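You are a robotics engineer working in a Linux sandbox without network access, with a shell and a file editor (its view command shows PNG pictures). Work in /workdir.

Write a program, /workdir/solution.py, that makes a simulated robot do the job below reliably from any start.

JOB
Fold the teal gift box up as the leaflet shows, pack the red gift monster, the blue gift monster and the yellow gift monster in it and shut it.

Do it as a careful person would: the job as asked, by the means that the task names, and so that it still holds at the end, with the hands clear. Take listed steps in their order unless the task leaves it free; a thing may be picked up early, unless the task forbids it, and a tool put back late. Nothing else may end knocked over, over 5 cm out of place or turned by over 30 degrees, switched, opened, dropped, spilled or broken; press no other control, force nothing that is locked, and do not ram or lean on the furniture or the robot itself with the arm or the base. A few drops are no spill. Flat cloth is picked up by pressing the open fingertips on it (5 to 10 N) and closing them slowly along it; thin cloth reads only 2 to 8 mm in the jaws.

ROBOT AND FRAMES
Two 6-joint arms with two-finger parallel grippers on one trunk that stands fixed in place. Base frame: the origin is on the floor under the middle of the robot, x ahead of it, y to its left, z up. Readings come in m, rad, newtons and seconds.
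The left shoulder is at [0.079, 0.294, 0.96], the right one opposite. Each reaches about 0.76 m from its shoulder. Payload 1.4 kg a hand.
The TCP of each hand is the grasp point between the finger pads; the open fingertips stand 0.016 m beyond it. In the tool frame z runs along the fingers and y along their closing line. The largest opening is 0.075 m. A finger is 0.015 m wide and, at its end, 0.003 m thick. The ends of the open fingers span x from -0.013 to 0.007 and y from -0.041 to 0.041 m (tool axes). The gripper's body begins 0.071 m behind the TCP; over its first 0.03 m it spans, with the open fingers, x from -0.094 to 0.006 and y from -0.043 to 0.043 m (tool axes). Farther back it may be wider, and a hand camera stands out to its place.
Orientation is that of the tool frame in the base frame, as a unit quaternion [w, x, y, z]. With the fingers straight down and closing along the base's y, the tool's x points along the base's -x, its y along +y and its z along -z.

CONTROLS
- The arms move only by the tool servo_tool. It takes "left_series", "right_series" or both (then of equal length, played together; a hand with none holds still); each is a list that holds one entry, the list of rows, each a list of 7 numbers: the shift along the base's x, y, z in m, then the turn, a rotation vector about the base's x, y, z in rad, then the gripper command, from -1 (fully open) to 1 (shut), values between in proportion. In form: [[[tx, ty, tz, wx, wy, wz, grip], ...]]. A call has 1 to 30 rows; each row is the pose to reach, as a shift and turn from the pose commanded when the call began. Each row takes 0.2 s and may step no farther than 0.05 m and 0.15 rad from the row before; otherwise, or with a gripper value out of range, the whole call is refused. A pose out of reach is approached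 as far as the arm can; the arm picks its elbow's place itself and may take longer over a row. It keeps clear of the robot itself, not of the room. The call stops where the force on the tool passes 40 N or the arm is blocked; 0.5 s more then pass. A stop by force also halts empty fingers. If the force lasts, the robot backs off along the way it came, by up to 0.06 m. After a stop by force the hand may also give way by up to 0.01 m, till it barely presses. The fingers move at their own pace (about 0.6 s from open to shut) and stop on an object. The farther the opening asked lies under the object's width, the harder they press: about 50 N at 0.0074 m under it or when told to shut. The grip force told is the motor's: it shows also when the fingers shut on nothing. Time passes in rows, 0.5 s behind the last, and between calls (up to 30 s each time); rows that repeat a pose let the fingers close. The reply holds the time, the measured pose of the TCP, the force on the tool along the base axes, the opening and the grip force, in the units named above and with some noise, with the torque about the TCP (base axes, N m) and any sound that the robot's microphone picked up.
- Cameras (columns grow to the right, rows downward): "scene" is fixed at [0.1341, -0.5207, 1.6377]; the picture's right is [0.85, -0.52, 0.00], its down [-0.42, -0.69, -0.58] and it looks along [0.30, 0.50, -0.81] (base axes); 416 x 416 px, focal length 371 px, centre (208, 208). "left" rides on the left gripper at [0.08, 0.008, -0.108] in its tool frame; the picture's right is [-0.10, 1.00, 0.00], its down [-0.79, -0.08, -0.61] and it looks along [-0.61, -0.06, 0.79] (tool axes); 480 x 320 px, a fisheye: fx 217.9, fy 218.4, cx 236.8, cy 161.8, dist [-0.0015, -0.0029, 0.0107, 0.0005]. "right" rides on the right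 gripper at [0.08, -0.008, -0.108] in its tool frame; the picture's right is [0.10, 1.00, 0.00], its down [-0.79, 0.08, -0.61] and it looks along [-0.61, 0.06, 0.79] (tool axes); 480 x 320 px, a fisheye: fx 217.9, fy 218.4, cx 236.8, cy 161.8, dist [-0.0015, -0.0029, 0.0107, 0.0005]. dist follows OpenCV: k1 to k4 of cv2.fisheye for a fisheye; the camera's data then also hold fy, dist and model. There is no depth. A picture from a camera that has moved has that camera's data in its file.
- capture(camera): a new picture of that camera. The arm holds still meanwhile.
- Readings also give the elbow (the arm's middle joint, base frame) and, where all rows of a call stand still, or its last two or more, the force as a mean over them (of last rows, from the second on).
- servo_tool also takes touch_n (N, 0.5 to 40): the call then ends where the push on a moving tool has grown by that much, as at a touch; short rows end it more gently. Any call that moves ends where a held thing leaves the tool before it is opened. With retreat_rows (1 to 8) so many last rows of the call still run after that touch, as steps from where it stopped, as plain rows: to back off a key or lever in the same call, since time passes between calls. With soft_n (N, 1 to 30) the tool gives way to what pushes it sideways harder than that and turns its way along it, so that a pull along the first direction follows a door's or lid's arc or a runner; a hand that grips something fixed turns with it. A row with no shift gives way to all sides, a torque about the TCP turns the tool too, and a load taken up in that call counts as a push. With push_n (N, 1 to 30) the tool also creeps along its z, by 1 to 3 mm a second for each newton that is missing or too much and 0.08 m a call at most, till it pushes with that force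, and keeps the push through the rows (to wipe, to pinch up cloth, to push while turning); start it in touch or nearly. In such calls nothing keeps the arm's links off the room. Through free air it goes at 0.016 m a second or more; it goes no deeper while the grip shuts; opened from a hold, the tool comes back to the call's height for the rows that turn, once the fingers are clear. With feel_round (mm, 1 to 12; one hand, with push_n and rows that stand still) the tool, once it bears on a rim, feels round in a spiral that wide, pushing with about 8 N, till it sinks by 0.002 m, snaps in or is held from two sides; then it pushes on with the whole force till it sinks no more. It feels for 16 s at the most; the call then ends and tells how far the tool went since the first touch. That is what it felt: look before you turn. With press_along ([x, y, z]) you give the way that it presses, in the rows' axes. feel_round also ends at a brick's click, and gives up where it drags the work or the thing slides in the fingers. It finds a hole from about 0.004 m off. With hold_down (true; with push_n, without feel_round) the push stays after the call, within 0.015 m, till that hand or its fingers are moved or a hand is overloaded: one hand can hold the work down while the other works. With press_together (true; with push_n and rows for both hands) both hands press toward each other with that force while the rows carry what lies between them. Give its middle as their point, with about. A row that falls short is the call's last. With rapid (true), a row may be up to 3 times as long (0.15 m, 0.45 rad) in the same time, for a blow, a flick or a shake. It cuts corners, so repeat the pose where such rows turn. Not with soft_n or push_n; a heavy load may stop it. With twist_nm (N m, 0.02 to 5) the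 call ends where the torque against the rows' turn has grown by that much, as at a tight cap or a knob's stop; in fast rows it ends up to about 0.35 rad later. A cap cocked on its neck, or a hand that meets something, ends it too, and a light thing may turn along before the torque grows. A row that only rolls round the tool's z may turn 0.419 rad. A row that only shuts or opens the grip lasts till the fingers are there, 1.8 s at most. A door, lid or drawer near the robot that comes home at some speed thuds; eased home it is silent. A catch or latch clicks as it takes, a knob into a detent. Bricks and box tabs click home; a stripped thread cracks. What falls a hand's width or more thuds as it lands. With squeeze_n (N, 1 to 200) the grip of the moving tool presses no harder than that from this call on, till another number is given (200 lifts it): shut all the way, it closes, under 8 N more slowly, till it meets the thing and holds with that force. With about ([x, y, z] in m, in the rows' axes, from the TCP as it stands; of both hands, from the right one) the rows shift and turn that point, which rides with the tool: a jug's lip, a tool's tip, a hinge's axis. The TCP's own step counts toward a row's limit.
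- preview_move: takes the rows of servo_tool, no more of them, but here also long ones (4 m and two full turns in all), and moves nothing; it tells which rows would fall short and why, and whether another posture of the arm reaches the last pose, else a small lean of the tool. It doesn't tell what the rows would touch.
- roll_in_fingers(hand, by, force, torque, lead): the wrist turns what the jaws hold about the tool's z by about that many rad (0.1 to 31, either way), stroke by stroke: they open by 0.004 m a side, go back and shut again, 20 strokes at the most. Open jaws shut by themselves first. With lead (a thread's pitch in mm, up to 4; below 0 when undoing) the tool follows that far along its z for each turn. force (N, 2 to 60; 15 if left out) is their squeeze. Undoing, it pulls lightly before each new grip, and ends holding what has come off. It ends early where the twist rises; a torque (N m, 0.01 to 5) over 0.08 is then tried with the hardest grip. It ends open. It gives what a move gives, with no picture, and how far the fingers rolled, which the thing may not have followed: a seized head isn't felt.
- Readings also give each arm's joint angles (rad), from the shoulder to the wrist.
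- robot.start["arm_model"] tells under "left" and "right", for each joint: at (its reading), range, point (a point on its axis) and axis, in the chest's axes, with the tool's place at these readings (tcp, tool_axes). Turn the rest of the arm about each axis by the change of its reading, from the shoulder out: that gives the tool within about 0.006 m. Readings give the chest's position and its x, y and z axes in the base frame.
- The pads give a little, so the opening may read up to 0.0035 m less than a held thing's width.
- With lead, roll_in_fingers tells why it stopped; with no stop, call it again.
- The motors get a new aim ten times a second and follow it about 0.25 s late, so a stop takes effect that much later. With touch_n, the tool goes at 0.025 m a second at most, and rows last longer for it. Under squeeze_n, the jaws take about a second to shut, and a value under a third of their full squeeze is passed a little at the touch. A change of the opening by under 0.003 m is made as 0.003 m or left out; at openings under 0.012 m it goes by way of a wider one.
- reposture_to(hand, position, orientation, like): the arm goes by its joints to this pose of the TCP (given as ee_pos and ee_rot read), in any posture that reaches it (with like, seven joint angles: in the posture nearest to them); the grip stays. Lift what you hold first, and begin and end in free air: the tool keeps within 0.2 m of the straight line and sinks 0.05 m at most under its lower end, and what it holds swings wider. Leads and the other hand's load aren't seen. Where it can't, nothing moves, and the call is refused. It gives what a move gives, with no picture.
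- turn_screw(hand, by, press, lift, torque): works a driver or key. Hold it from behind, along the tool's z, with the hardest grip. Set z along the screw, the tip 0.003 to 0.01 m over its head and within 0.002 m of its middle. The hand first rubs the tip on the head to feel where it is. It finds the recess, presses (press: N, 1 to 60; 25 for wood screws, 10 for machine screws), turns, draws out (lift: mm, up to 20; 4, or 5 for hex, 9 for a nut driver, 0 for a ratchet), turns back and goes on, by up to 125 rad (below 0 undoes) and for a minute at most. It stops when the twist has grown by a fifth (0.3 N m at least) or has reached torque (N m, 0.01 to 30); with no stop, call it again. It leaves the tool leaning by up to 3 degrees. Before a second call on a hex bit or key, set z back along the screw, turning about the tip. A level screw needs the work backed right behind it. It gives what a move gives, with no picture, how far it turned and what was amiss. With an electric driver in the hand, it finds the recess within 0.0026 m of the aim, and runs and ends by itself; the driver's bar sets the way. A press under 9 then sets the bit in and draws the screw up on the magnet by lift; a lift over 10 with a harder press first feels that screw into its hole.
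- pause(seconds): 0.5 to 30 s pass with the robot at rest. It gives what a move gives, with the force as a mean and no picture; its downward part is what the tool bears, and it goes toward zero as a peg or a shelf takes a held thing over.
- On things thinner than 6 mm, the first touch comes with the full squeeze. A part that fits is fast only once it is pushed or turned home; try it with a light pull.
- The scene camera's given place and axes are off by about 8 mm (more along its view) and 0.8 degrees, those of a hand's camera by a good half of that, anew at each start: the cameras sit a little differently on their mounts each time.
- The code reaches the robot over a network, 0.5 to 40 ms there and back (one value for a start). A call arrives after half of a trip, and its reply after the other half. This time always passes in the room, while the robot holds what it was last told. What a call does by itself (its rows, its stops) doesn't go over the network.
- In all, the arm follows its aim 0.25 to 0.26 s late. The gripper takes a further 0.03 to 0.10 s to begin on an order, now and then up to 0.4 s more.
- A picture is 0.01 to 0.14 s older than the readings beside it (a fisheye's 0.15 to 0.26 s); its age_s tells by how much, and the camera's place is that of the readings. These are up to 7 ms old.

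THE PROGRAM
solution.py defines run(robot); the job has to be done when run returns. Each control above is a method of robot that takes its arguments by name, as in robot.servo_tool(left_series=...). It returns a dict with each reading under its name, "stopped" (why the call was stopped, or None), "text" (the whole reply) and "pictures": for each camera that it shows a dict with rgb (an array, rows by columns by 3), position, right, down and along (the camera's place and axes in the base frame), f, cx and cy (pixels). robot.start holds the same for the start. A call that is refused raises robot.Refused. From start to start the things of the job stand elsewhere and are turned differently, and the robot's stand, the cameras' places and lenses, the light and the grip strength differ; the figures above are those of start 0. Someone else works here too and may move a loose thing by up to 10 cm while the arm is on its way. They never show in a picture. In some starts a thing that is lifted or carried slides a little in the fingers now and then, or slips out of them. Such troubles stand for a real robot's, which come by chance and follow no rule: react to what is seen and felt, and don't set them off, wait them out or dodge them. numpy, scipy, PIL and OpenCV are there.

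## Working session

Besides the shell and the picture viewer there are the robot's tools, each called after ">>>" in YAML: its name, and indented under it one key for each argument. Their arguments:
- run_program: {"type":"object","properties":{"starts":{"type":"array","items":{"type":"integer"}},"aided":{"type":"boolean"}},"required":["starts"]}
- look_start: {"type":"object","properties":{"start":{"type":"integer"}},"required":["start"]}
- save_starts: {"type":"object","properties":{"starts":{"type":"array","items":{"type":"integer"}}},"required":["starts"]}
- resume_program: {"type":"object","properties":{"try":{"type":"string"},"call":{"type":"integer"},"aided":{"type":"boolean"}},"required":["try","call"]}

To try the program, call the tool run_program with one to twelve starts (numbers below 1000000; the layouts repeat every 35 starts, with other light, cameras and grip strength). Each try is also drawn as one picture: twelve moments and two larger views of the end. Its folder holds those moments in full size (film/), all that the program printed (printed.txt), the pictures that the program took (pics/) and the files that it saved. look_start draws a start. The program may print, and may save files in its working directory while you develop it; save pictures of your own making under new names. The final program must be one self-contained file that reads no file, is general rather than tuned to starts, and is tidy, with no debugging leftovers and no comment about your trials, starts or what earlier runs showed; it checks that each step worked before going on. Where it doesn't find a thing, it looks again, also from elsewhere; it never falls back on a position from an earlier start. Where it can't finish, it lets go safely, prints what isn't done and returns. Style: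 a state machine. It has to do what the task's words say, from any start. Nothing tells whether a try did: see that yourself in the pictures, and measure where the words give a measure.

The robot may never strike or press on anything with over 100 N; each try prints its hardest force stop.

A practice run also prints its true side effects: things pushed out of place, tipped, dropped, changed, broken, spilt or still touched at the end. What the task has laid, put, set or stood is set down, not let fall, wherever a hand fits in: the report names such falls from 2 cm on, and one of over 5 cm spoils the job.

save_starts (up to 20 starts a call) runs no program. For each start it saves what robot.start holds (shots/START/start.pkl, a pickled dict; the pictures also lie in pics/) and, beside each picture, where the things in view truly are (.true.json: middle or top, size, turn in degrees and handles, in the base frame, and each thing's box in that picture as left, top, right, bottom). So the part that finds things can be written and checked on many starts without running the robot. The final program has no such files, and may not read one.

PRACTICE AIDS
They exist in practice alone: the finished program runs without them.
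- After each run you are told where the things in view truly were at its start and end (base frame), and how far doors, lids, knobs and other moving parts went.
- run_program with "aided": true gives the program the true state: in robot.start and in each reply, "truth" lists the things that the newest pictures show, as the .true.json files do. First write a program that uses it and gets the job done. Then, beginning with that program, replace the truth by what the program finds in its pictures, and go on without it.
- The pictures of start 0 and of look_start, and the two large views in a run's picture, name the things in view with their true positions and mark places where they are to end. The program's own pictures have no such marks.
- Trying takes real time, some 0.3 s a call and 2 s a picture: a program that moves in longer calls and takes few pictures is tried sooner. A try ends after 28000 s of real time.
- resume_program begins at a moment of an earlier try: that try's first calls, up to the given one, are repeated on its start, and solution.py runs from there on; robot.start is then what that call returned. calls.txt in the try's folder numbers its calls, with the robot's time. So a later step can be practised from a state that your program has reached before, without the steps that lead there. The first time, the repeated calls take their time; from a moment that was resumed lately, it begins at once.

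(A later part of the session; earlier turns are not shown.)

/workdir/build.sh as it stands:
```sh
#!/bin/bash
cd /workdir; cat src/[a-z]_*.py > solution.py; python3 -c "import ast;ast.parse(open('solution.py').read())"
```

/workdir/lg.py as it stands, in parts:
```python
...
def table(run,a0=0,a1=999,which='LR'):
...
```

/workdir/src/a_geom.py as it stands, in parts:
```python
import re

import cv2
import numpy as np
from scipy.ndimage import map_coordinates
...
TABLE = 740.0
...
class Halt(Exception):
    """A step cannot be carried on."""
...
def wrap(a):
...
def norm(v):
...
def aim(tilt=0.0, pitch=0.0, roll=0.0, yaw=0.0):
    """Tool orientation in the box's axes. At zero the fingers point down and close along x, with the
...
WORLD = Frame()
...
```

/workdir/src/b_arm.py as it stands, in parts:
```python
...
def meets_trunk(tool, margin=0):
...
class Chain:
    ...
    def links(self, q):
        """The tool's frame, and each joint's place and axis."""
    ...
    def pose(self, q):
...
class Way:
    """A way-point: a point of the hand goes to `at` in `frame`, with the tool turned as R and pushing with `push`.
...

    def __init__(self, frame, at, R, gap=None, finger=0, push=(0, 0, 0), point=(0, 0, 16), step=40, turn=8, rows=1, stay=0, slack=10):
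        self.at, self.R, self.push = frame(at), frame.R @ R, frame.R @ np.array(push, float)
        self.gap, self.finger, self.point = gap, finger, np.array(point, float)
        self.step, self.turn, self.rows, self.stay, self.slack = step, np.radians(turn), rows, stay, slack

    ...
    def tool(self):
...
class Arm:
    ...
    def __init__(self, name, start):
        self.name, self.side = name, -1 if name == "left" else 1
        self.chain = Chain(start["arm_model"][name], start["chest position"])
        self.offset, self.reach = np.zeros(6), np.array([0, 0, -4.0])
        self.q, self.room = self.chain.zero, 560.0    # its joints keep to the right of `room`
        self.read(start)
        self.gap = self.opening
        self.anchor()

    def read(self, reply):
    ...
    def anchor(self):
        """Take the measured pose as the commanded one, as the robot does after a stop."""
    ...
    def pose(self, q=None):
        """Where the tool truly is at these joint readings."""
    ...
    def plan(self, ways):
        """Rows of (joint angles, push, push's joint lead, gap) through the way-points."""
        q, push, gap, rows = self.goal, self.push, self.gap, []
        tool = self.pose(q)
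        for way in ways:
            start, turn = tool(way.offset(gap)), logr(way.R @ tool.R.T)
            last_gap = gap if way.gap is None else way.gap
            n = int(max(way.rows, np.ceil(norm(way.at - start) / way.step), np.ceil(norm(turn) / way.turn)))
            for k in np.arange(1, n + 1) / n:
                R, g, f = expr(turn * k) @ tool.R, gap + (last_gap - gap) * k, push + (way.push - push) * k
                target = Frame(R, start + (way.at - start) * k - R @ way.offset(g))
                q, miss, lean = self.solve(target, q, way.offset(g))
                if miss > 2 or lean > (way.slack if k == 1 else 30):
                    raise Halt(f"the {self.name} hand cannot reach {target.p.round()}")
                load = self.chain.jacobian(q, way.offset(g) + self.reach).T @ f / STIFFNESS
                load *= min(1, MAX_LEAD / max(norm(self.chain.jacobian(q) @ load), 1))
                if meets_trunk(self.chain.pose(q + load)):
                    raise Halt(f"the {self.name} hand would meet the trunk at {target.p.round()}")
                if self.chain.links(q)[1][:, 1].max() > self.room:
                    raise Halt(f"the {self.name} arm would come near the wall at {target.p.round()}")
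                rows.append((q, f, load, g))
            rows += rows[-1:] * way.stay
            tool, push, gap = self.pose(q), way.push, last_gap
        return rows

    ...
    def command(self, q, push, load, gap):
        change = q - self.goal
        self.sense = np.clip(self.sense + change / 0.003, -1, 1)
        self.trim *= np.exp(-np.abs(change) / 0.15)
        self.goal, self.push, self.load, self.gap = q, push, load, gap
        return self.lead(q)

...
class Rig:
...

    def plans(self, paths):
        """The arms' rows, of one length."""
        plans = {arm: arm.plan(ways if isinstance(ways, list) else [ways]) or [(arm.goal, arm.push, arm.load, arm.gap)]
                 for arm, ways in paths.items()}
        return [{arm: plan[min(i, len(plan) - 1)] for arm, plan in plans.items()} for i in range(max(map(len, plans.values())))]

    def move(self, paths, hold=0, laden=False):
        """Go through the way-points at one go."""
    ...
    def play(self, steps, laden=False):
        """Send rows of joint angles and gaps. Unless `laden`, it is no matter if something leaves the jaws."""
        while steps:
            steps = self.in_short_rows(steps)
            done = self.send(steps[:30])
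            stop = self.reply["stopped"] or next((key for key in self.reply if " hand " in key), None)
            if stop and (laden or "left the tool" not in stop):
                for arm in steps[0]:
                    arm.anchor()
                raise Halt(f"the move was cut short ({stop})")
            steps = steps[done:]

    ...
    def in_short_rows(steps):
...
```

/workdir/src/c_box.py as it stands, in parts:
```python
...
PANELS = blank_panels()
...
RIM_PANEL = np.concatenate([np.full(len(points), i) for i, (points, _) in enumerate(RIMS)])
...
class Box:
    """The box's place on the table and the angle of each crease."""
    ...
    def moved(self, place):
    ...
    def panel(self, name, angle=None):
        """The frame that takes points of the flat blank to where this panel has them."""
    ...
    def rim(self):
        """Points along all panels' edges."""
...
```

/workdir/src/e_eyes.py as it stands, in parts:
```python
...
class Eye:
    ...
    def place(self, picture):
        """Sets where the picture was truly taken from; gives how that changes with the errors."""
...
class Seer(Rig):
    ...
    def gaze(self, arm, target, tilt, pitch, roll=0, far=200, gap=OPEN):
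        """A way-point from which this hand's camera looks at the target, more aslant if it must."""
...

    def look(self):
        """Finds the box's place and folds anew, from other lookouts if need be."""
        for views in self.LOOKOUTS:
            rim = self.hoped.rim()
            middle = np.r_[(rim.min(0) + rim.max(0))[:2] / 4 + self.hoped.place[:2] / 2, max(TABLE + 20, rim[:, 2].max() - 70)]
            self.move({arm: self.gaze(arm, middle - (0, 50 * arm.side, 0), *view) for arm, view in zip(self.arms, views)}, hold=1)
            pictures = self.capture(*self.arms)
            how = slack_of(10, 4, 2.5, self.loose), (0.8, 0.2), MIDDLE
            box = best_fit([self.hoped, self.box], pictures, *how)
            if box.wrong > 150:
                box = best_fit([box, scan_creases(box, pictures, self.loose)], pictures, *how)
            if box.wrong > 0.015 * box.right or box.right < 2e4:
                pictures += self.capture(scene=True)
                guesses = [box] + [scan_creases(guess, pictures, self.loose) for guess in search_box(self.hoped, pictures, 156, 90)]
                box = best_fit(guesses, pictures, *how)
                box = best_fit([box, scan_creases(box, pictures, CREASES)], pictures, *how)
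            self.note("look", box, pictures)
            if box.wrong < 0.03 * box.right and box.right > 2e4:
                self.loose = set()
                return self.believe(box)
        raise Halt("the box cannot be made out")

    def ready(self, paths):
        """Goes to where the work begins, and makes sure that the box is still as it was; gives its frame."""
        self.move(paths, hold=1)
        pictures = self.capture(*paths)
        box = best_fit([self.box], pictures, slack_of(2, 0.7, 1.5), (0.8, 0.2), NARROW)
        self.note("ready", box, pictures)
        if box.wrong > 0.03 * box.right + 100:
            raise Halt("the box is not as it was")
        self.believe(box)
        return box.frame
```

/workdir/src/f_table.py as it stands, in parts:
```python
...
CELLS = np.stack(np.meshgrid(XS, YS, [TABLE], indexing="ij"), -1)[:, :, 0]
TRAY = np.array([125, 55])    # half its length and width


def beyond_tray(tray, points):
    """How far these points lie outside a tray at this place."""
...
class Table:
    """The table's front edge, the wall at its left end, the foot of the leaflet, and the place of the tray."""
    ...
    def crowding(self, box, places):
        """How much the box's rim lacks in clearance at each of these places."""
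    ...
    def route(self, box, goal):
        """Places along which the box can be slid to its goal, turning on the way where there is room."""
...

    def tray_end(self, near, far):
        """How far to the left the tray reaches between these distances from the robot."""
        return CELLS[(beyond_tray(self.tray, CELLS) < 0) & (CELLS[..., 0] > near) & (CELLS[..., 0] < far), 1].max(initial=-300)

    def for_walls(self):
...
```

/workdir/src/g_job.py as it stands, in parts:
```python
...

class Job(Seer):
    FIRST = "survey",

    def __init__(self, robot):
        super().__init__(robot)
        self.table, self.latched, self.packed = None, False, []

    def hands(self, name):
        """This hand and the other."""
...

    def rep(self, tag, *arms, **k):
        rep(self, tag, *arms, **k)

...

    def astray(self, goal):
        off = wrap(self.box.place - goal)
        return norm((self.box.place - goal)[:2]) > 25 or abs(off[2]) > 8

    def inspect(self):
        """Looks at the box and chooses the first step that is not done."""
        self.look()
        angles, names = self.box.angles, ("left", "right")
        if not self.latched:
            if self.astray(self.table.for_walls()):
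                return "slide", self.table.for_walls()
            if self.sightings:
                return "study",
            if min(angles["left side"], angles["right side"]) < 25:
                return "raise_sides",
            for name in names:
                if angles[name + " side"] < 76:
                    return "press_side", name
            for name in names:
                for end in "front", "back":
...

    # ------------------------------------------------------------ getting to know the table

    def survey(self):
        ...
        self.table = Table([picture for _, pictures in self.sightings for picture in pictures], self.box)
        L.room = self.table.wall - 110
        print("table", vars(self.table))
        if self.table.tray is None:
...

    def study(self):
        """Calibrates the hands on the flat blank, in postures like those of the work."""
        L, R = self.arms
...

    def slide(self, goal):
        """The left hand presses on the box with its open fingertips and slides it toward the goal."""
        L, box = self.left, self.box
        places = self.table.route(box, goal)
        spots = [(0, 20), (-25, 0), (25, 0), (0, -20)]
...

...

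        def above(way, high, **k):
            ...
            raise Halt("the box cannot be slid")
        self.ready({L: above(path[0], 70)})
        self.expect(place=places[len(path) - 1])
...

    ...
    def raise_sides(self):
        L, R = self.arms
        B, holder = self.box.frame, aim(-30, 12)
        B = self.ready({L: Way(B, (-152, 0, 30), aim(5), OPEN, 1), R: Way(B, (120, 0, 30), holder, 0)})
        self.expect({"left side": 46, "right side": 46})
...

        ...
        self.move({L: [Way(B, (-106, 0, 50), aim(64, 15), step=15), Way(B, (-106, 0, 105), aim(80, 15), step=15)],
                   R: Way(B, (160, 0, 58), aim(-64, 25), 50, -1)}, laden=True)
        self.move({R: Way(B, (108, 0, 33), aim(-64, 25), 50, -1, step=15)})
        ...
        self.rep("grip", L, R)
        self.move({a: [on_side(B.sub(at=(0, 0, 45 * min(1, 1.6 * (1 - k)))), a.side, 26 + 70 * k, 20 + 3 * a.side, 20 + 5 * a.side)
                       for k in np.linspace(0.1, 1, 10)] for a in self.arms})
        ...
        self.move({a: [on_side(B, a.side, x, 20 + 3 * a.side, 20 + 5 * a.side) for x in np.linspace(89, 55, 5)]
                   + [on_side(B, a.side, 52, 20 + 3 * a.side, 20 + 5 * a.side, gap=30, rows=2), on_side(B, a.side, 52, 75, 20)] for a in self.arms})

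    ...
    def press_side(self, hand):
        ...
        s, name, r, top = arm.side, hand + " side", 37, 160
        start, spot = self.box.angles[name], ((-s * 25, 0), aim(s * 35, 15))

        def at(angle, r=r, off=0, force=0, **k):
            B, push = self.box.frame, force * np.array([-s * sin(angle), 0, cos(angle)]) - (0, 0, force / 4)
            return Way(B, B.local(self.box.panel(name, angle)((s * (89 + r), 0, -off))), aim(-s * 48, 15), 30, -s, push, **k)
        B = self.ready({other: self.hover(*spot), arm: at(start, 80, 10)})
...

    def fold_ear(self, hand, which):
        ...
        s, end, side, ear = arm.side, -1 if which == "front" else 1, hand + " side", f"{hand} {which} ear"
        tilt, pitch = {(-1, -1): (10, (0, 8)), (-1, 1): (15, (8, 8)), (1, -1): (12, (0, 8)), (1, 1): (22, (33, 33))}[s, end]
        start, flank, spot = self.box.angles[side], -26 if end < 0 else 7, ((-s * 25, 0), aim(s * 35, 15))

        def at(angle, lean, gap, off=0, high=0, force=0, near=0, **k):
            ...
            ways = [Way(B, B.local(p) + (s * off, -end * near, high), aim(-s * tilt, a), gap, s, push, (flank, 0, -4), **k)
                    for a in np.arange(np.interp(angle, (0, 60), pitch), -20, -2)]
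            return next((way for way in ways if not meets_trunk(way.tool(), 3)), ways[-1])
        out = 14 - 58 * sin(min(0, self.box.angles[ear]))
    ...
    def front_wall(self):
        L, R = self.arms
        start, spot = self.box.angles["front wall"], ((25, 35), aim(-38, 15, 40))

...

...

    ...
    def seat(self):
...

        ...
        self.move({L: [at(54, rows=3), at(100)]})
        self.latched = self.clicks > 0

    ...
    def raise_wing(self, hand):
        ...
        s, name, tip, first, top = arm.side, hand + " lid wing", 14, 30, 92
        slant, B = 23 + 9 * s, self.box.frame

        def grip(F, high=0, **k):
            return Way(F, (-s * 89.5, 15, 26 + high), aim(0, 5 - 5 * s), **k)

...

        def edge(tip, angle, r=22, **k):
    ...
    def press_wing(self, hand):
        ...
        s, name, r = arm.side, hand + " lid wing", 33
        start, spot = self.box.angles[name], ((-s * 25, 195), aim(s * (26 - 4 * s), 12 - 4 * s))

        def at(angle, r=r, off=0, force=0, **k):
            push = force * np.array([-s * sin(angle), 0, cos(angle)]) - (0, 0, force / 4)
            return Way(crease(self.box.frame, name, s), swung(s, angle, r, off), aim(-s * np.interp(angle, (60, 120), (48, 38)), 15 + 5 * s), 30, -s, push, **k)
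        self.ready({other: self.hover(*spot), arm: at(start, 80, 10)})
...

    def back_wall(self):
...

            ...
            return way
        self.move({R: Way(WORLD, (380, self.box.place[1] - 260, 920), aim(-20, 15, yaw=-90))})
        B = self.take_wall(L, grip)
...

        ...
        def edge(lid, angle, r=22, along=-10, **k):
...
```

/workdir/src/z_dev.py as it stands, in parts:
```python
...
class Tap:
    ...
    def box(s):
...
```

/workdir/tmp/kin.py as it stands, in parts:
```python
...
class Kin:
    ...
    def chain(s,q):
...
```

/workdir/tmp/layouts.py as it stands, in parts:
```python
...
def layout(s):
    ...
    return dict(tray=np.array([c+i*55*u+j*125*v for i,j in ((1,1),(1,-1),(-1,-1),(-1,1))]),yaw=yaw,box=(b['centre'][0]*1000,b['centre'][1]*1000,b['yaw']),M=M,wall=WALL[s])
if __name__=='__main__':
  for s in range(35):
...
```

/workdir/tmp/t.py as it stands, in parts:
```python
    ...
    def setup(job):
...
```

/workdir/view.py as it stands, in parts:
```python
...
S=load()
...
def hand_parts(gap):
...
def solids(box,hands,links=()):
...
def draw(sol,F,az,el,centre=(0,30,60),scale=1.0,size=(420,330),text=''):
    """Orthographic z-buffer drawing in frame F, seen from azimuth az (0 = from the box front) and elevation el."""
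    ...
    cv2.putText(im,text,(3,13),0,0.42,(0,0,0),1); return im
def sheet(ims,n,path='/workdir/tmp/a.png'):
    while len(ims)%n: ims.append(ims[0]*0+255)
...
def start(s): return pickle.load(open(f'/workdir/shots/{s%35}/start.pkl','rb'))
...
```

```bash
        self.move({L: [self.on_lid(a, 0, d, force=f, drag=0.8 * f) for a, d, f in (
            (start, 118, 0), (38, 114, 0.2), (46, 108, 0.4), (54, 100, 0.6), (62, 90, 0.9), (70, 80, 1.2), (77, 70, 1.5), (84, 62, 1.8), (90, 56, 2.2))]})
        self.rep("upright", L, R)
        self.move({L: [self.astride(a, 54, 2 * a, 3.5) for a in range(5, 36, 5)]})
        self.rep("leaning", L, R)
        self.move({L: [self.astride(a, 54, 70, 3.2) for a in (42, 47)]})
        self.rep("low", L, R)
        self.move({R: [weigh(rows=3), weigh(15, 6, step=10), weigh(100, 15)]})
        self.rep("free", L, R)

        def steer(y, z, tilt, force=0, **k):
            return Way(B, (5, y, z), aim(tilt, 15, 0, -90), 0, push=(0, force, 0), **k)

        def press(lid, force, ahead=0, **k):
            return self.astride(lid, 54, 70, force, ahead, **k)
        self.move({R: steer(-125, 80, -10, stay=1), L: press(60, 3, rows=3)})
        self.rep("before", L, R)
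        self.move({R: [steer(-100, 80, -8, step=12), steer(-90, 76, -8, 0.5), steer(-83, 70, -10, 1.5), steer(-76, 65, -14, 2.6),
                       steer(-69, 61, -20, 3.7), steer(-62, 59, -27, 4.5)],
                   L: [press(60, 3, rows=4), press(61, 3, 1.5, rows=2), press(63, 3.6, 3, rows=2)]})
        self.rep("bent", L, R)
        self.move({R: steer(-62, 59, -27, 4.5, rows=3), L: press(71, 8, 3, rows=3)})
        self.rep("near", L, R)
        self.move({R: steer(-63, 59, -33, 4.5, rows=3), L: press(78, 11, 3, rows=3)})
        self.rep("in", L, R)
        self.move({R: steer(-110, 70, -33, rows=4), L: press(80, 8, 0, rows=4)})
        self.rep("off", L, R)
        self.move({L: press(90, 10, rows=3)}, hold=1)
        self.rep("pressed", L)
        self.move({L: [press(90, 0, rows=3), Way(B, (0, 80, 150), aim(25, 20, 0, -90), OPEN)]})
E
python3 - <<'E'
p='/workdir/src/b_arm.py'; s=open(p).read()
s=s.replace("self.robot, self.reply = robot, robot.start\n","self.robot, self.reply, self.clicks = robot, robot.start, 0\n")
s=s.replace("            arm.read(self.reply)\n        stop =","            arm.read(self.reply)\n        self.clicks += str(self.reply.get(\"heard\", \"\")).count(\"click\")\n        stop =")
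open(p,'w').write(s)
p='/workdir/src/z_dev.py'; s=open(p).read()
i=s.index("def rep("); j=s.index("class _P")
s=s[:i]+'''def rep(job, tag, *arms, F=None):
    t = job.robot; F = F or job.box.frame; out = []
    for a in arms:
        f = a.force(a.sent_q - a.q - a.sense * a.friction(a.q))
        r = lambda v: ' '.join(f'{x:.0f}' for x in v)
        out.append(f"{a.name[0].upper()} tip({r(F.local(a.pose()((0,0,16))))}) err({r(-a.error() @ F.R)}) F({r(f @ F.R)}) g{a.opening:.1f}")
    print(f'{t.n:3d} {tag}:', ' '.join(out), '|', t.state())


def note(job, tag, box, pictures):
    t = job.robot
    t.looks.append(dict(n=t.n, tag=tag, box=(box.place, box.angles), before=(job.box.place, job.box.angles), hoped=(job.hoped.place, job.hoped.angles), loose=set(job.loose),
                        cams=[(p.eye.name, p.camera.R, p.camera.p) for p in pictures]))
    if tag == 'calibrated':
        for e in job.eyes: print('   ', np.round(e.error * np.repeat([1e3, 1, 1e3], [6, 3, 3]), 1))
        print('    chi', [[round(p.chi) for p in ps] for b, ps in job.sightings])
    if '' not in t.truth: return print(f'{t.n:3d} {tag.upper()}', box.place, round(getattr(box, 'right', 0)), round(getattr(box, 'wrong', 0)), ' '.join(f'{AB[n]}={a:.0f}' for n, a in box.angles.items() if abs(a) > 3))
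    T = t.box()
    bad = ' '.join(f"{AB[n]}:{box.angles[n]:.0f}/{T.angles[n]:.0f}" for n in CREASES if n in t.truth and t.truth[n]['n'] > t.n - 3 and abs(box.angles[n] - T.angles[n]) > 4)
    print(f'{t.n:3d} {tag.upper()}', np.round(wrap(box.place - T.place), 1), round(getattr(box, 'right', 0)), round(getattr(box, 'wrong', 0)), bad, '|', t.state() if tag == 'look' else '')


def run(robot):
    import time
    sys.stdout = open('out.txt', 'w', buffering=1); t0 = time.time()
    tap = Tap(robot); st = int(os.getcwd().split('start')[-1].split('_')[0])
    if robot.start.get('time', 0) > 0:
        best = None
        for f in sorted(glob.glob(f'/workdir/runs/*start{st}/ck_*.pkl')):
            d = abs(float(f.split('_')[-1][:-4]) - robot.start['time'])
            if best is None or d <= best[0] + 1e-6: best = d, f
        print('resume', best)
        job, state, tap.n, truth = load_obj(best[1]); tap.truth = truth | tap.truth; job.robot = tap
        state = NEXT or state
    else:
        job, state = Job(tap), Job.FIRST
    tap.job = job; job.st = st; tries = {}
    try:
        while state[0] != 'done' and state[0] not in STOP:
            key = tap.tag = ' '.join(str(x) for x in state); tries[key] = tries.get(key, 0) + 1
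            if state[0] != 'inspect':
                print(f'== {key} after call {tap.n} t={tap.last.get("time")}')
                if tries[key] > TRIES + (state[0] == 'slide'): break
            try:
                state = job.step(*state)
            except Halt as e:
                print('   HALT', tap.n, e)
                if state[0] == 'inspect': break
                job.back_off(); state = 'inspect',
            if not job.sightings or KEEP:
                job.robot = None; save_obj((job, state, tap.n, tap.truth), f'ck_{tap.n}_{tap.last["time"]:.2f}.pkl'); job.robot = tap
        print(f'== END {state} after call {tap.n} t={tap.last.get("time")} real={time.time() - t0:.0f} cpu={time.process_time():.0f}', tap.state())
    except Exception:
        print(traceback.format_exc()[-700:]); print(tap.n, tap.state())
    finally:
        pickle.dump(tap.log, open('log.pkl', 'wb')); pickle.dump(tap.looks, open('looks.pkl', 'wb'))


TRIES, KEEP = 2, False


'''+s[j:]
s=s.replace("s.log = [];","s.log = []; s.looks = [];")
s=s.replace("            odd |= {'text': x for x in r['text'].split('\\n') if 'click' in x or 'thud' in x}\n","")
open(p,'w').write(s)
E
sh build.sh; grep -h "heard" runs/049_start13/out.txt; df -h /workdir | tail -1; du -sh runs
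```

```text
   ODD 78 None {'heard': 'click, click', 'text': 'heard: click, click'}
/dev/vda        252G  2.3G   79G   3% /
692M	runs
```

```bash
cd /workdir && cat > dry.py <<'E'
"""Dry run of the whole machine: ideal arms, every step works."""
import sys,os,io,contextlib; sys.path[:0]=['/workdir','/workdir/tmp']
from view import *
from layouts import layout
from scipy.spatial import cKDTree
from functools import lru_cache
def skin(P,d=9):
    h=ConvexHull(P); out=[]
    for a,b,c in P[h.simplices]:
        n=int(max(S.norm(a-b),S.norm(a-c),S.norm(b-c))/d)+1
        out+=[a+(b-a)*i/n+(c-a)*j/n for i in range(n+1) for j in range(n+1-i)]
    out=np.array(out); return out[np.unique(np.round(out/6),axis=0,return_index=True)[1]]
@lru_cache(None)
def hand_pts(g): return np.vstack([skin(p) for p in hand_parts(g)])
def flat(poly):
    p=np.array(poly,np.float32); G=np.stack(np.meshgrid(*[np.linspace(a,b,int((b-a)/6)+2) for a,b in zip(p.min(0),p.max(0))]),-1).reshape(-1,2)
    G=G[[cv2.pointPolygonTest(p,(float(x),float(y)),True)>-0.5 for x,y in G]]; return np.c_[G,np.full(len(G),1.5)]
FL={n:flat(p[3]) for n,p in S.PANELS.items()}
EDGE={0:335,7:325,9:155,15:180,23:240,26:110,33:240,6:250,17:250,27:250}
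class Fake:
    Refused=Exception
    def __init__(s,n): s.start=start(n); s.frames=[]; s.rows=0; s.near={}
    def capture(s,**k): return {}
    def state(s): return ''
def table_of(n):
    l=layout(n); T=S.Table.__new__(S.Table); T.tray=np.r_[l['tray'].mean(0),l['yaw']+90]; T.edge=EDGE.get(n,min(190,S.Box(*l['box']).rim()[:,0].min()-5)); T.leaflet=T.edge+570; T.wall=l['tray'][:,1].max()+770
    return T
def dry(n,first=None,box=None,setup=None,until=None,check=True,jitter=(0,0,0)):
    f=Fake(n); job=S.Job(f); l=layout(n); f.job=job; job.box=job.hoped=box or S.Box(*l['box']); job.table=table_of(n); job.left.room=job.table.wall-110
    job.sightings=[] if first else [[job.box]]; f.transit=False; f.state=''; job.clicks=2; f.M=l['M'].copy(); f.log=[]
    def near(k,d):
        if d<f.near.get(k,(1e9,))[0]: f.near[k]=(round(d),f.state,f.frames[-1][0] if f.frames else '')
    def send(rows):
        for a,p in rows[-1].items(): a.sent_q=p[0]; a.sent=a.chain.pose(p[0]); a.q=a.goal.copy(); a.before=a.q; a.opening=max(a.gap,2)
        f.rows+=len(rows)+2.5; job.reply=f.start|dict(stopped=None,right_finger_force=12); return len(rows)
    def rep(tag,*a,**k): f.frames.append((tag,[(a.pose(),a.gap) for a in job.arms],job.box,[a.chain.links(a.q)[1][[1,2,3,4,5]] for a in job.arms],f.state))
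    def plans(paths,old=job.plans):
        st=old(paths)
        if not check: return st
        tree=cKDTree(np.vstack([f.transit.panel(k)(p) for k,p in FL.items()])) if f.transit else None
        for i,step in enumerate(st):
            H=[(a.pose(step[a][0]),step[a][3]) if a in step else (a.pose(a.goal),a.gap) for a in job.arms]; P=[F(hand_pts(round(g/15)*15)) for F,g in H]
            if S.norm(H[0][0].p-H[1][0].p)<300: near('hands',cKDTree(P[0][::2]).query(P[1][::2],distance_upper_bound=60)[0].min())
            for a,p in zip(job.arms,P):
                if a not in step: continue
                if tree and i>0: near('box '+f.state.split()[0]+f.kind,tree.query(p,distance_upper_bound=40)[0].min())
                if not f.state.startswith('pack') and len(f.M): near('toy',(S.norm((np.abs(p[:,None]-f.M)-(15,15,8)).clip(0))-10).min())
                near('leaflet',job.table.leaflet-(p[:,0]-0.3*(p[:,2]-740)).max()); near('wall',job.table.wall-max(p[:,1].max(),a.chain.links(step[a][0])[1][:,1].max()+50))
        return st
    def look():
        f.transit=job.hoped; f.kind='>'; job.to_lookout(job.LOOKOUTS[0]); f.transit=False; job.box=job.hoped; job.loose=set(); rep('look')
    def ready(paths):
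        f.transit=job.box; f.kind='<'; job.move(paths); f.transit=False; rep('last'); return job.box.frame
    job.send,job.plans,job.rep,job.look,job.ready=send,plans,rep,look,ready
    job.capture=lambda *a,**k: []; job.sight_blank=lambda p: rep('sight'); S.calibrate=lambda *a: None; job.note=lambda *a: None
    for a in job.arms: a.observe=lambda l: None
    if setup: setup(job)
    state=first or ('inspect',)
    for _ in range(70):
        if state[0] in ('done',until): break
        if state[0]!='inspect': f.state=' '.join(str(np.round(x) if not isinstance(x,str) else x) for x in state); f.log.append(f.state)
        try:
            was=state; state=job.step(*state)
            if was[0]=='slide' and S.norm(S.wrap(job.hoped.place-was[1]))<1: job.hoped=job.hoped.moved(job.hoped.place+jitter)
            if was[0]=='pack': f.M=f.M[:0]
        except S.Halt as e:
            f.log.append(f'FAIL {f.state} after {f.frames[-1][0]}: {e}')
            if job.hoped is job.box or was[0]=='inspect': break
            for a in job.arms: a.read(f.start); a.anchor()
            state='inspect',
    return f
def report(f,n=''):
    print(n,round(f.rows*0.2),[x[6:] for x in f.log if x.startswith('slide')],*[x for x in f.log if x.startswith('FAIL')],{k:v for k,v in f.near.items() if v[0]<(8 if k[:3]=='box' else 20)})
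def showf(f,pick,views=((0,15),(90,10),(0,89)),per=1,links=False,**kw):
    ims=[]
    for tag,h,b,lk,st in f.frames:
        if pick(st,tag): ims+=[draw(solids(b,h,lk if links else ()),b.frame,*v,text=st+' '+tag,**kw) for v in views]
    sheet(ims,len(views)*per)
if __name__=='__main__':
    for n in map(int,sys.argv[1:]): report(dry(n),n)
E
python3 - <<'E'
p='/workdir/src/e_eyes.py'; s=open(p).read()
a='''            rim = self.hoped.rim()
            middle = np.r_[(rim.min(0) + rim.max(0))[:2] / 4 + self.hoped.place[:2] / 2, max(TABLE + 20, rim[:, 2].max() - 70)]
            self.move({arm: self.gaze(arm, middle - (0, 50 * arm.side, 0), *view) for arm, view in zip(self.arms, views)}, hold=1)
'''
s=s.replace(a,"            self.to_lookout(views)\n")
s=s.replace("    def look(self):","    def to_lookout(self, views):\n"+a.replace("\n    ","\n")[4:]+"\n    def look(self):")
open(p,'w').write(s)
E
sh build.sh; time python3 dry.py 13 0 9 18
```

```text
Traceback (most recent call last):
  File "/workdir/dry.py", line 80, in <module>
    for n in map(int,sys.argv[1:]): report(dry(n),n)
                                           ~~~^^^
  File "/workdir/dry.py", line 63, in dry
    was=state; state=job.step(*state)
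                     ~~~~~~~~^^^^^^^^
  File "/workdir/solution.py", line 952, in step
    return getattr(self, state)(*about) or ("inspect",)
           ~~~~~~~~~~~~~~~~~~~~^^^^^^^^
  File "/workdir/solution.py", line 980, in inspect
    self.look()
    ~~~~~~~~~^^
  File "/workdir/dry.py", line 51, in look
    f.transit=job.hoped; f.kind='>'; job.to_lookout(job.LOOKOUTS[0]); f.transit=False; job.box=job.hoped; job.loose=set(); rep('look')
                                     ~~~~~~~~~~~~~~^^^^^^^^^^^^^^^^^
  File "/workdir/solution.py", line 784, in to_lookout
    self.move({arm: self.gaze(arm, middle - (0, 50 * arm.side, 0), *view) for arm, view in zip(self.arms, views)}, hold=1)
    ~~~~~~~~~^^^^^^^^^^^^^^^^^^^^^^^^^^^^^^^^^^^^^^^^^^^^^^^^^^^^^^^^^^^^^^^^^^^^^^^^^^^^^^^^^^^^^^^^^^^^^^^^^^^^^^^^^^^^^
  File "/workdir/solution.py", line 293, in move
    steps = self.plans(paths)
  File "/workdir/dry.py", line 46, in plans
    if tree and i>0: near('box '+f.state.split()[0]+f.kind,tree.query(p,distance_upper_bound=40)[0].min())
                                 ~~~~~~~~~~~~~~~^^^
IndexError: list index out of range

real	0m1.067s
user	0m0.845s
sys	0m0.174s
```

```bash
cd /workdir && sed -i "s/f.transit=False; f.state='';/f.transit=False; f.state='start';/" dry.py && time python3 dry.py 13 0 9 18 | sed 's/np.float64//g'
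```

```text
13 323 ['[410 130 -85]', '[410 130 -85]', '[340 130 -90]', '[400  50   0]'] FAIL fold_ear left front after beside: the left hand would meet the trunk at [275. 210. 779.] {'hands': (2, 'slide [400  50   0]', 'down')}
0 233 ['[470. 180. -85.]', '[470. 180. -85.]', '[415. 170. -90.]'] FAIL fold_ear right back after beside: the right hand cannot reach [599.  88. 782.] FAIL raise_wing left after edge: the left hand cannot reach [613. 259. 779.] FAIL press_wing left after look: the right hand cannot reach [552. 104. 852.] {'toy': (0, 'study', 'sight'), 'hands': (2, 'slide [470. 180. -85.]', 'down')}
9 228 ['[400. 185. -85.]', '[400. 185. -85.]', '[340. 175. -90.]'] FAIL fold_ear left front after beside: the left hand would meet the trunk at [265. 265. 779.] FAIL press_wing left after look: the right hand cannot reach [531. 142. 821.] {'hands': (13, 'front_wall', 'pinched 15 5')}
18 228 ['[410. 245. -85.]', '[410. 245. -85.]', '[340. 235. -90.]'] FAIL raise_sides after grip: the right hand cannot reach [411. 160. 779.] FAIL fold_ear left front after beside: the left hand would meet the trunk at [275. 325. 779.] FAIL fold_ear right front after pinched: the right hand cannot reach [356. 187. 788.] FAIL raise_wing left after up: the right hand cannot reach [352. 145. 812.] FAIL press_wing left after look: the right hand cannot reach [477. 169. 852.] {'hands': (15, 'front_wall', 'pinched 15 5')}
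real	0m18.908s
user	0m17.868s
sys	0m0.447s
```

```bash
cd /workdir && python3 - <<'E'
p='/workdir/src/a_geom.py'; s=open(p).read()
s=s.replace("import re\n","import re\nfrom copy import copy\nfrom itertools import product\n")
open(p,'w').write(s)

p='/workdir/src/b_arm.py'; s=open(p).read()
s=s.replace("        self.q, self.room = self.chain.zero, 560.0    # its joints keep to the right of `room`\n","        self.q, self.table = self.chain.zero, None\n")
a=s.index("                if meets_trunk(self.chain.pose(q + load)):"); b=s.index("                rows.append((q, f, load, g))")
s=s[:a]+'''                share = next((share for share in (1, 0.8, 0.6) if not meets_trunk(self.chain.pose(q + share * load))), None)
                if share is None:
                    raise Halt(f"the {self.name} hand would meet the trunk at {target.p.round()}")
                if self.table and self.table.in_the_way(target, self.chain.links(q)[1], way.at_tray):
                    raise Halt(f"the {self.name} arm would come too near something at {target.p.round()}")
                load = share * load
'''+s[b:]
s=s.replace("stay=0, slack=10):","stay=0, slack=10, at_tray=False):").replace("        self.gap, self.finger, self.point = gap, finger, np.array(point, float)","        self.gap, self.finger, self.point, self.at_tray = gap, finger, np.array(point, float), at_tray")
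s=s.replace("self.trim *= np.exp(-np.abs(change) / 0.15)","self.trim = self.trim * np.exp(-np.abs(change) / 0.15)")
s=s.replace('''        while steps:
            steps = self.in_short_rows(steps)''','''        if not self.robot:
            for arm in steps[-1]:
                arm.q, arm.opening = arm.goal, max(arm.gap, 2)
        while steps and self.robot:
            steps = self.in_short_rows(steps)''')
s=s.replace('''    def plans(self, paths):''','''    def twin(self):
        """A copy that only plans its moves."""
        twin = copy(self)
        twin.robot, twin.arms = None, (copy(self.left), copy(self.right))
        twin.left, twin.right = twin.arms
        return twin

    def plans(self, paths):''')
open(p,'w').write(s)

p='/workdir/src/e_eyes.py'; s=open(p).read()
s=s.replace('''        self.move(paths, hold=1)
        pictures = self.capture(*paths)
''','''        self.move(paths, hold=1)
        if not self.robot:
            return self.box.frame
        pictures = self.capture(*paths)
''')
open(p,'w').write(s)

p='/workdir/src/f_table.py'; s=open(p).read()
s=s[:s.index("    def tray_end(")].rstrip()+'''

    def bears(self, box, panel):
        return box.rim()[RIM_PANEL == list(PANELS).index(panel), 0].min() > self.edge

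    def in_the_way(self, tool, joints, at_tray):
        """Whether an arm so posed comes too near the wall, the leaflet or, unless it works there, the tray's load."""
        points = tool(HAND)
        x, y, z = points.T - [[0], [0], [TABLE]]
        over_tray = not at_tray and self.tray is not None and np.any(z < np.interp(beyond_tray(self.tray, points), (-20, 0, 10, 11), (48, 22, 14, -99)))
        return over_tray or max(y.max() + 30, joints[:, 1].max() + 100) > self.wall or np.any(x - 0.25 * z > self.leaflet - 15)
'''
s=s.replace("TRAY = np.array([125, 55])    # half its length and width\n","""TRAY = np.array([125, 55])    # half its length and width
HAND = np.array([*product((7, -44, -94), (-45, 45), (-60, -90)), *product((-75, -13), (-31, 31), (-130, -190)), *product((7, -42), (-30, 30), [-20]),
                 *product([96], (-18, 18), (-102, -128)), (0, 0, 16)])    # points on a hand, in its own frame
""")
open(p,'w').write(s)

p='/workdir/src/g_job.py'; s=open(p).read()
a=s.index("    def astray(self, goal):"); b=s.index("    # ------------------------------------------------------------ getting to know")
s=s[:a]+'''    def todo(self):
        """The first step that is not done."""
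        angles, hands = self.box.angles, ("left", "right")
        steps = [(("raise_sides",), min(angles["left side"], angles["right side"]) < 25)]
        steps += [(("press_side", hand), angles[hand + " side"] < 76) for hand in hands]
        steps += [(("fold_ear", hand, end), angles[f"{hand} {end} ear"] < 75) for hand in hands for end in ("front", "back")]
        steps += [(("tip_forward",), angles["front wall"] < 14), (("front_wall",), angles["front wall"] < 80), (("seat",), True)]
        if self.latched:
            steps = [((step, hand), angles[hand + " lid wing"] < enough) for hand in hands for step, enough in (("raise_wing", 25), ("press_wing", 85))]
        steps += [(("back_wall",), angles["back wall"] < 22), (("lid_flap",), angles["lid flap"] < 40)]
        steps += [(("pack",), len(self.packed) < 3), (("shut",), angles["lid"] < 80), (("done",), True)]
        return next(step for step, open_yet in steps if open_yet)

    def rehearse(self, step):
        """A twin that has been through this step, with the hands as upright as their reach allows; or None."""
        for lean in 0, 0.5, 1:
            twin = self.twin()
            twin.lean = lean
            try:
                twin.step(*step)
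                twin.box = twin.hoped
                twin.to_lookout(self.LOOKOUTS[0])
                return twin if self.table.bears(self.box, "front wall" if step[0] == "tip_forward" else "base") else None
            except Halt as e:
                WHY.append((step, str(e)))

    def workable(self, place):
        """Whether the steps of this stage can be done with the box at that place."""
        twin, stage = self.twin(), STAGES[self.todo()[0]]
        twin.box = twin.hoped = self.box.moved(place)
        while twin and STAGES.get(twin.todo()[0]) is stage and twin.todo()[0] != "pack":
            twin = twin.rehearse(twin.todo())
        return bool(twin)

    def best_place(self):
        """The workable place with room round it that is nearest to the usual one for this stage."""
        shifts = np.array(list(product(range(-60, 91, 15), range(-40, 161, 15), range(-20, 41, 10))))
        places = STAGES[self.todo()[0]] + shifts
        costs = norm(shifts * (1, 0.7, 1.5)) + self.table.crowding(self.box, places)
        for place in places[costs.argsort()[:400]]:
            if all(self.workable(place + off) for off in ((6, 6, 0), (-6, -6, 0))):
                return place
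        raise Halt("there is no room to go on")

    def inspect(self):
        """Looks at the box and chooses the next step."""
        self.look()
        step = self.todo()
        if step[0] in ("pack", "done"):
            return step
        if STAGES[step[0]] is not self.stage:
            self.stage, self.goal = STAGES[step[0]], self.best_place()
        off = self.box.place - self.goal
        twin = (self.packed or norm(off[:2]) < 35 and abs(wrap(off[2])) < 12) and self.rehearse(step)
        if not twin:
            return "slide",
        self.lean = twin.lean
        return ("study",) if self.sightings else step

'''+s[b:]
s=s.replace('''class Job(Seer):''','''# Where the box usually stands for each step.
FOR_SIDES, FOR_FRONT, FOR_WINGS, FOR_LID = np.array([(412.0, 125, -83), (412, 125, -83), (340, 120, -90), (400, 50, 0)])
STAGES = {step: place for place, steps in ((FOR_SIDES, "raise_sides press_side fold_ear"), (FOR_FRONT, "tip_forward front_wall seat"),
                                           (FOR_WINGS, "raise_wing press_wing"), (FOR_LID, "back_wall lid_flap pack shut")) for step in steps.split()}
WHY = []


class Job(Seer):''')
s=s.replace("        self.table, self.latched, self.packed = None, False, []\n","        self.table, self.stage, self.goal, self.lean = None, None, None, 0\n        self.latched, self.packed = False, ()\n")
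s=s.replace("        rep(self, tag, *arms, **k)","        self.robot and rep(self, tag, *arms, **k)")
s=s.replace("        L.room = self.table.wall - 110\n","        L.table = R.table = self.table\n")
s=s.replace('''        if self.astray(self.table.for_walls()):
            return "slide", self.table.for_walls()

    def study''','''
    def study''')
s=s.replace('''    def slide(self, goal):
        """The left hand presses on the box with its open fingertips and slides it toward the goal."""
        L, box = self.left, self.box
        places = self.table.route(box, goal)''','''    def park(self):
        """Where the right hand is out of the left one's way."""
        return Way(WORLD, (370, -230, 930), aim(-10, 10, yaw=-90), step=46)

    def slide(self):
        """The left hand presses on the box with its open fingertips and slides it toward its goal."""
        L, box = self.left, self.box
        places = self.table.route(box, self.goal)''')
s=s.replace("        self.ready({L: above(path[0], 70)})","        self.move({self.right: self.park()})\n        self.ready({L: above(path[0], 70)})")
s=s.replace("        self.move({R: Way(WORLD, (380, self.box.place[1] - 260, 920), aim(-20, 15, yaw=-90))})","        self.move({R: self.park()})")
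# leans
s=s.replace("        B, holder = self.box.frame, aim(-30, 12)\n","        B, holder, slant = self.box.frame, aim(-30, 12), {L: 15, R: 25 + 15 * self.lean}\n")
s=s.replace("aim(-64, 25)","aim(-64, slant[R])").replace("22, 25,","22, slant[R],").replace("20 + 5 * a.side","slant[a]").replace("52, 75, 20)","52, 75, slant[a])")
s=s.replace("aim(s * 35, 15))","aim(s * 35, 15 + 20 * self.lean * (s < 0)))")
s=s.replace("aim(-s * 48, 15), 30, -s, push","aim(-s * 48, 15 + 15 * self.lean * (s > 0)), 30, -s, push")
s=s.replace("        tilt, pitch = {(-1, -1): (10, (0, 8)), (-1, 1): (15, (8, 8)), (1, -1): (12, (0, 8)), (1, 1): (22, (33, 33))}[s, end]\n",
 "        tilt, pitch = {(-1, -1): (10, 8), (-1, 1): (15, 8 + 8 * self.lean), (1, -1): (12 + 14 * self.lean, 8), (1, 1): (22 + 6 * self.lean, 33 + 10 * self.lean)}[s, end]\n")
s=s.replace("np.interp(angle, (0, 60), pitch), -20, -2)","min(pitch, angle / 7.5) if end < 0 else pitch, -20, -2)").replace("meets_trunk(way.tool(), 3)","meets_trunk(way.tool(), 8)")
s=s.replace("((25, 35), aim(-38, 15, 40))","((25, 35), aim(-38, 15 + 12 * self.lean, 40))")
s=s.replace("slant, B = 23 + 9 * s, self.box.frame","slant, B = 23 + 9 * s + 14 * self.lean, self.box.frame").replace("aim(0, 5 - 5 * s), **k)","aim(0, (10 + 20 * self.lean) * (s < 0)), **k)")
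s=s.replace("aim(s * (26 - 4 * s), 12 - 4 * s))","aim(s * (26 - 4 * s + 12 * self.lean * (s < 0)), 12 - 4 * s + 16 * self.lean))").replace("15 + 5 * s), 30, -s, push","15 + 5 * s + 15 * self.lean), 30, -s, push")
s=s.replace("        self.latched = self.clicks > 0","        self.latched = self.clicks > 0 or not self.robot")
open(p,'w').write(s)
E
sh build.sh
cat > tmp/t.py <<'E'
import sys,time; sys.path.insert(0,'/workdir')
from dry import *
from collections import Counter
E9={f'{h} {e} ear':92 for h in ('left','right') for e in ('front','back')}|{'left side':88,'right side':88}
F9=E9|{'front wall':90,'wall top':82,'inner wall':97}; W9=F9|{'left lid wing':94,'right lid wing':94}
def mk(n,ang,lat):
    j=S.Job(Fake(n)); j.robot=None; j.table=j.left.table=j.right.table=table_of(n); j.latched=lat; j.box=j.hoped=S.Box(400,150,-85,ang); j.to_lookout(j.LOOKOUTS[0]); return j
if __name__=='__main__':
  for n in map(int,sys.argv[1:]):
    out=[]
    for ang,lat in (({},False),(E9,False),(F9,True),(W9,True)):
        j=mk(n,ang,lat); t=time.time(); S.WHY.clear()
        try: p=j.best_place().round().astype(int).tolist()
        except S.Halt: p=Counter((s,w[:30]) for s,w in S.WHY).most_common(3)
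        out.append(f'{p} {time.time()-t:.0f}s')
    print(n,j.table.edge.__round__(),*out,flush=True)
E
timeout 550 python3 tmp/t.py 13 0 9 18 26
```

```text
13 190 [412, 130, -83] 2s [412, 130, -83] 1s [340, 125, -90] 1s [400, 55, 0] 0s
0 335 [427, 160, -83] 9s [472, 160, -93] 26s [((('raise_wing', 'left'), 'the right hand cannot reach [4'), 357), ((('raise_wing', 'left'), 'the right hand cannot reach [3'), 67), ((('press_wing', 'left'), 'the right hand cannot reach [5'), 54)] 82s [445, 70, 10] 7s
9 155 [397, 160, -93] 2s [397, 130, -93] 1s [340, 125, -90] 1s [400, 55, 0] 1s
18 190 [382, 190, -83] 4s [412, 145, -73] 1s [325, 155, -70] 2s [385, 115, 0] 0s
26 110 [352, 130, -93] 2s [397, 130, -43] 1s [340, 125, -90] 1s [400, 55, 0] 1s
```

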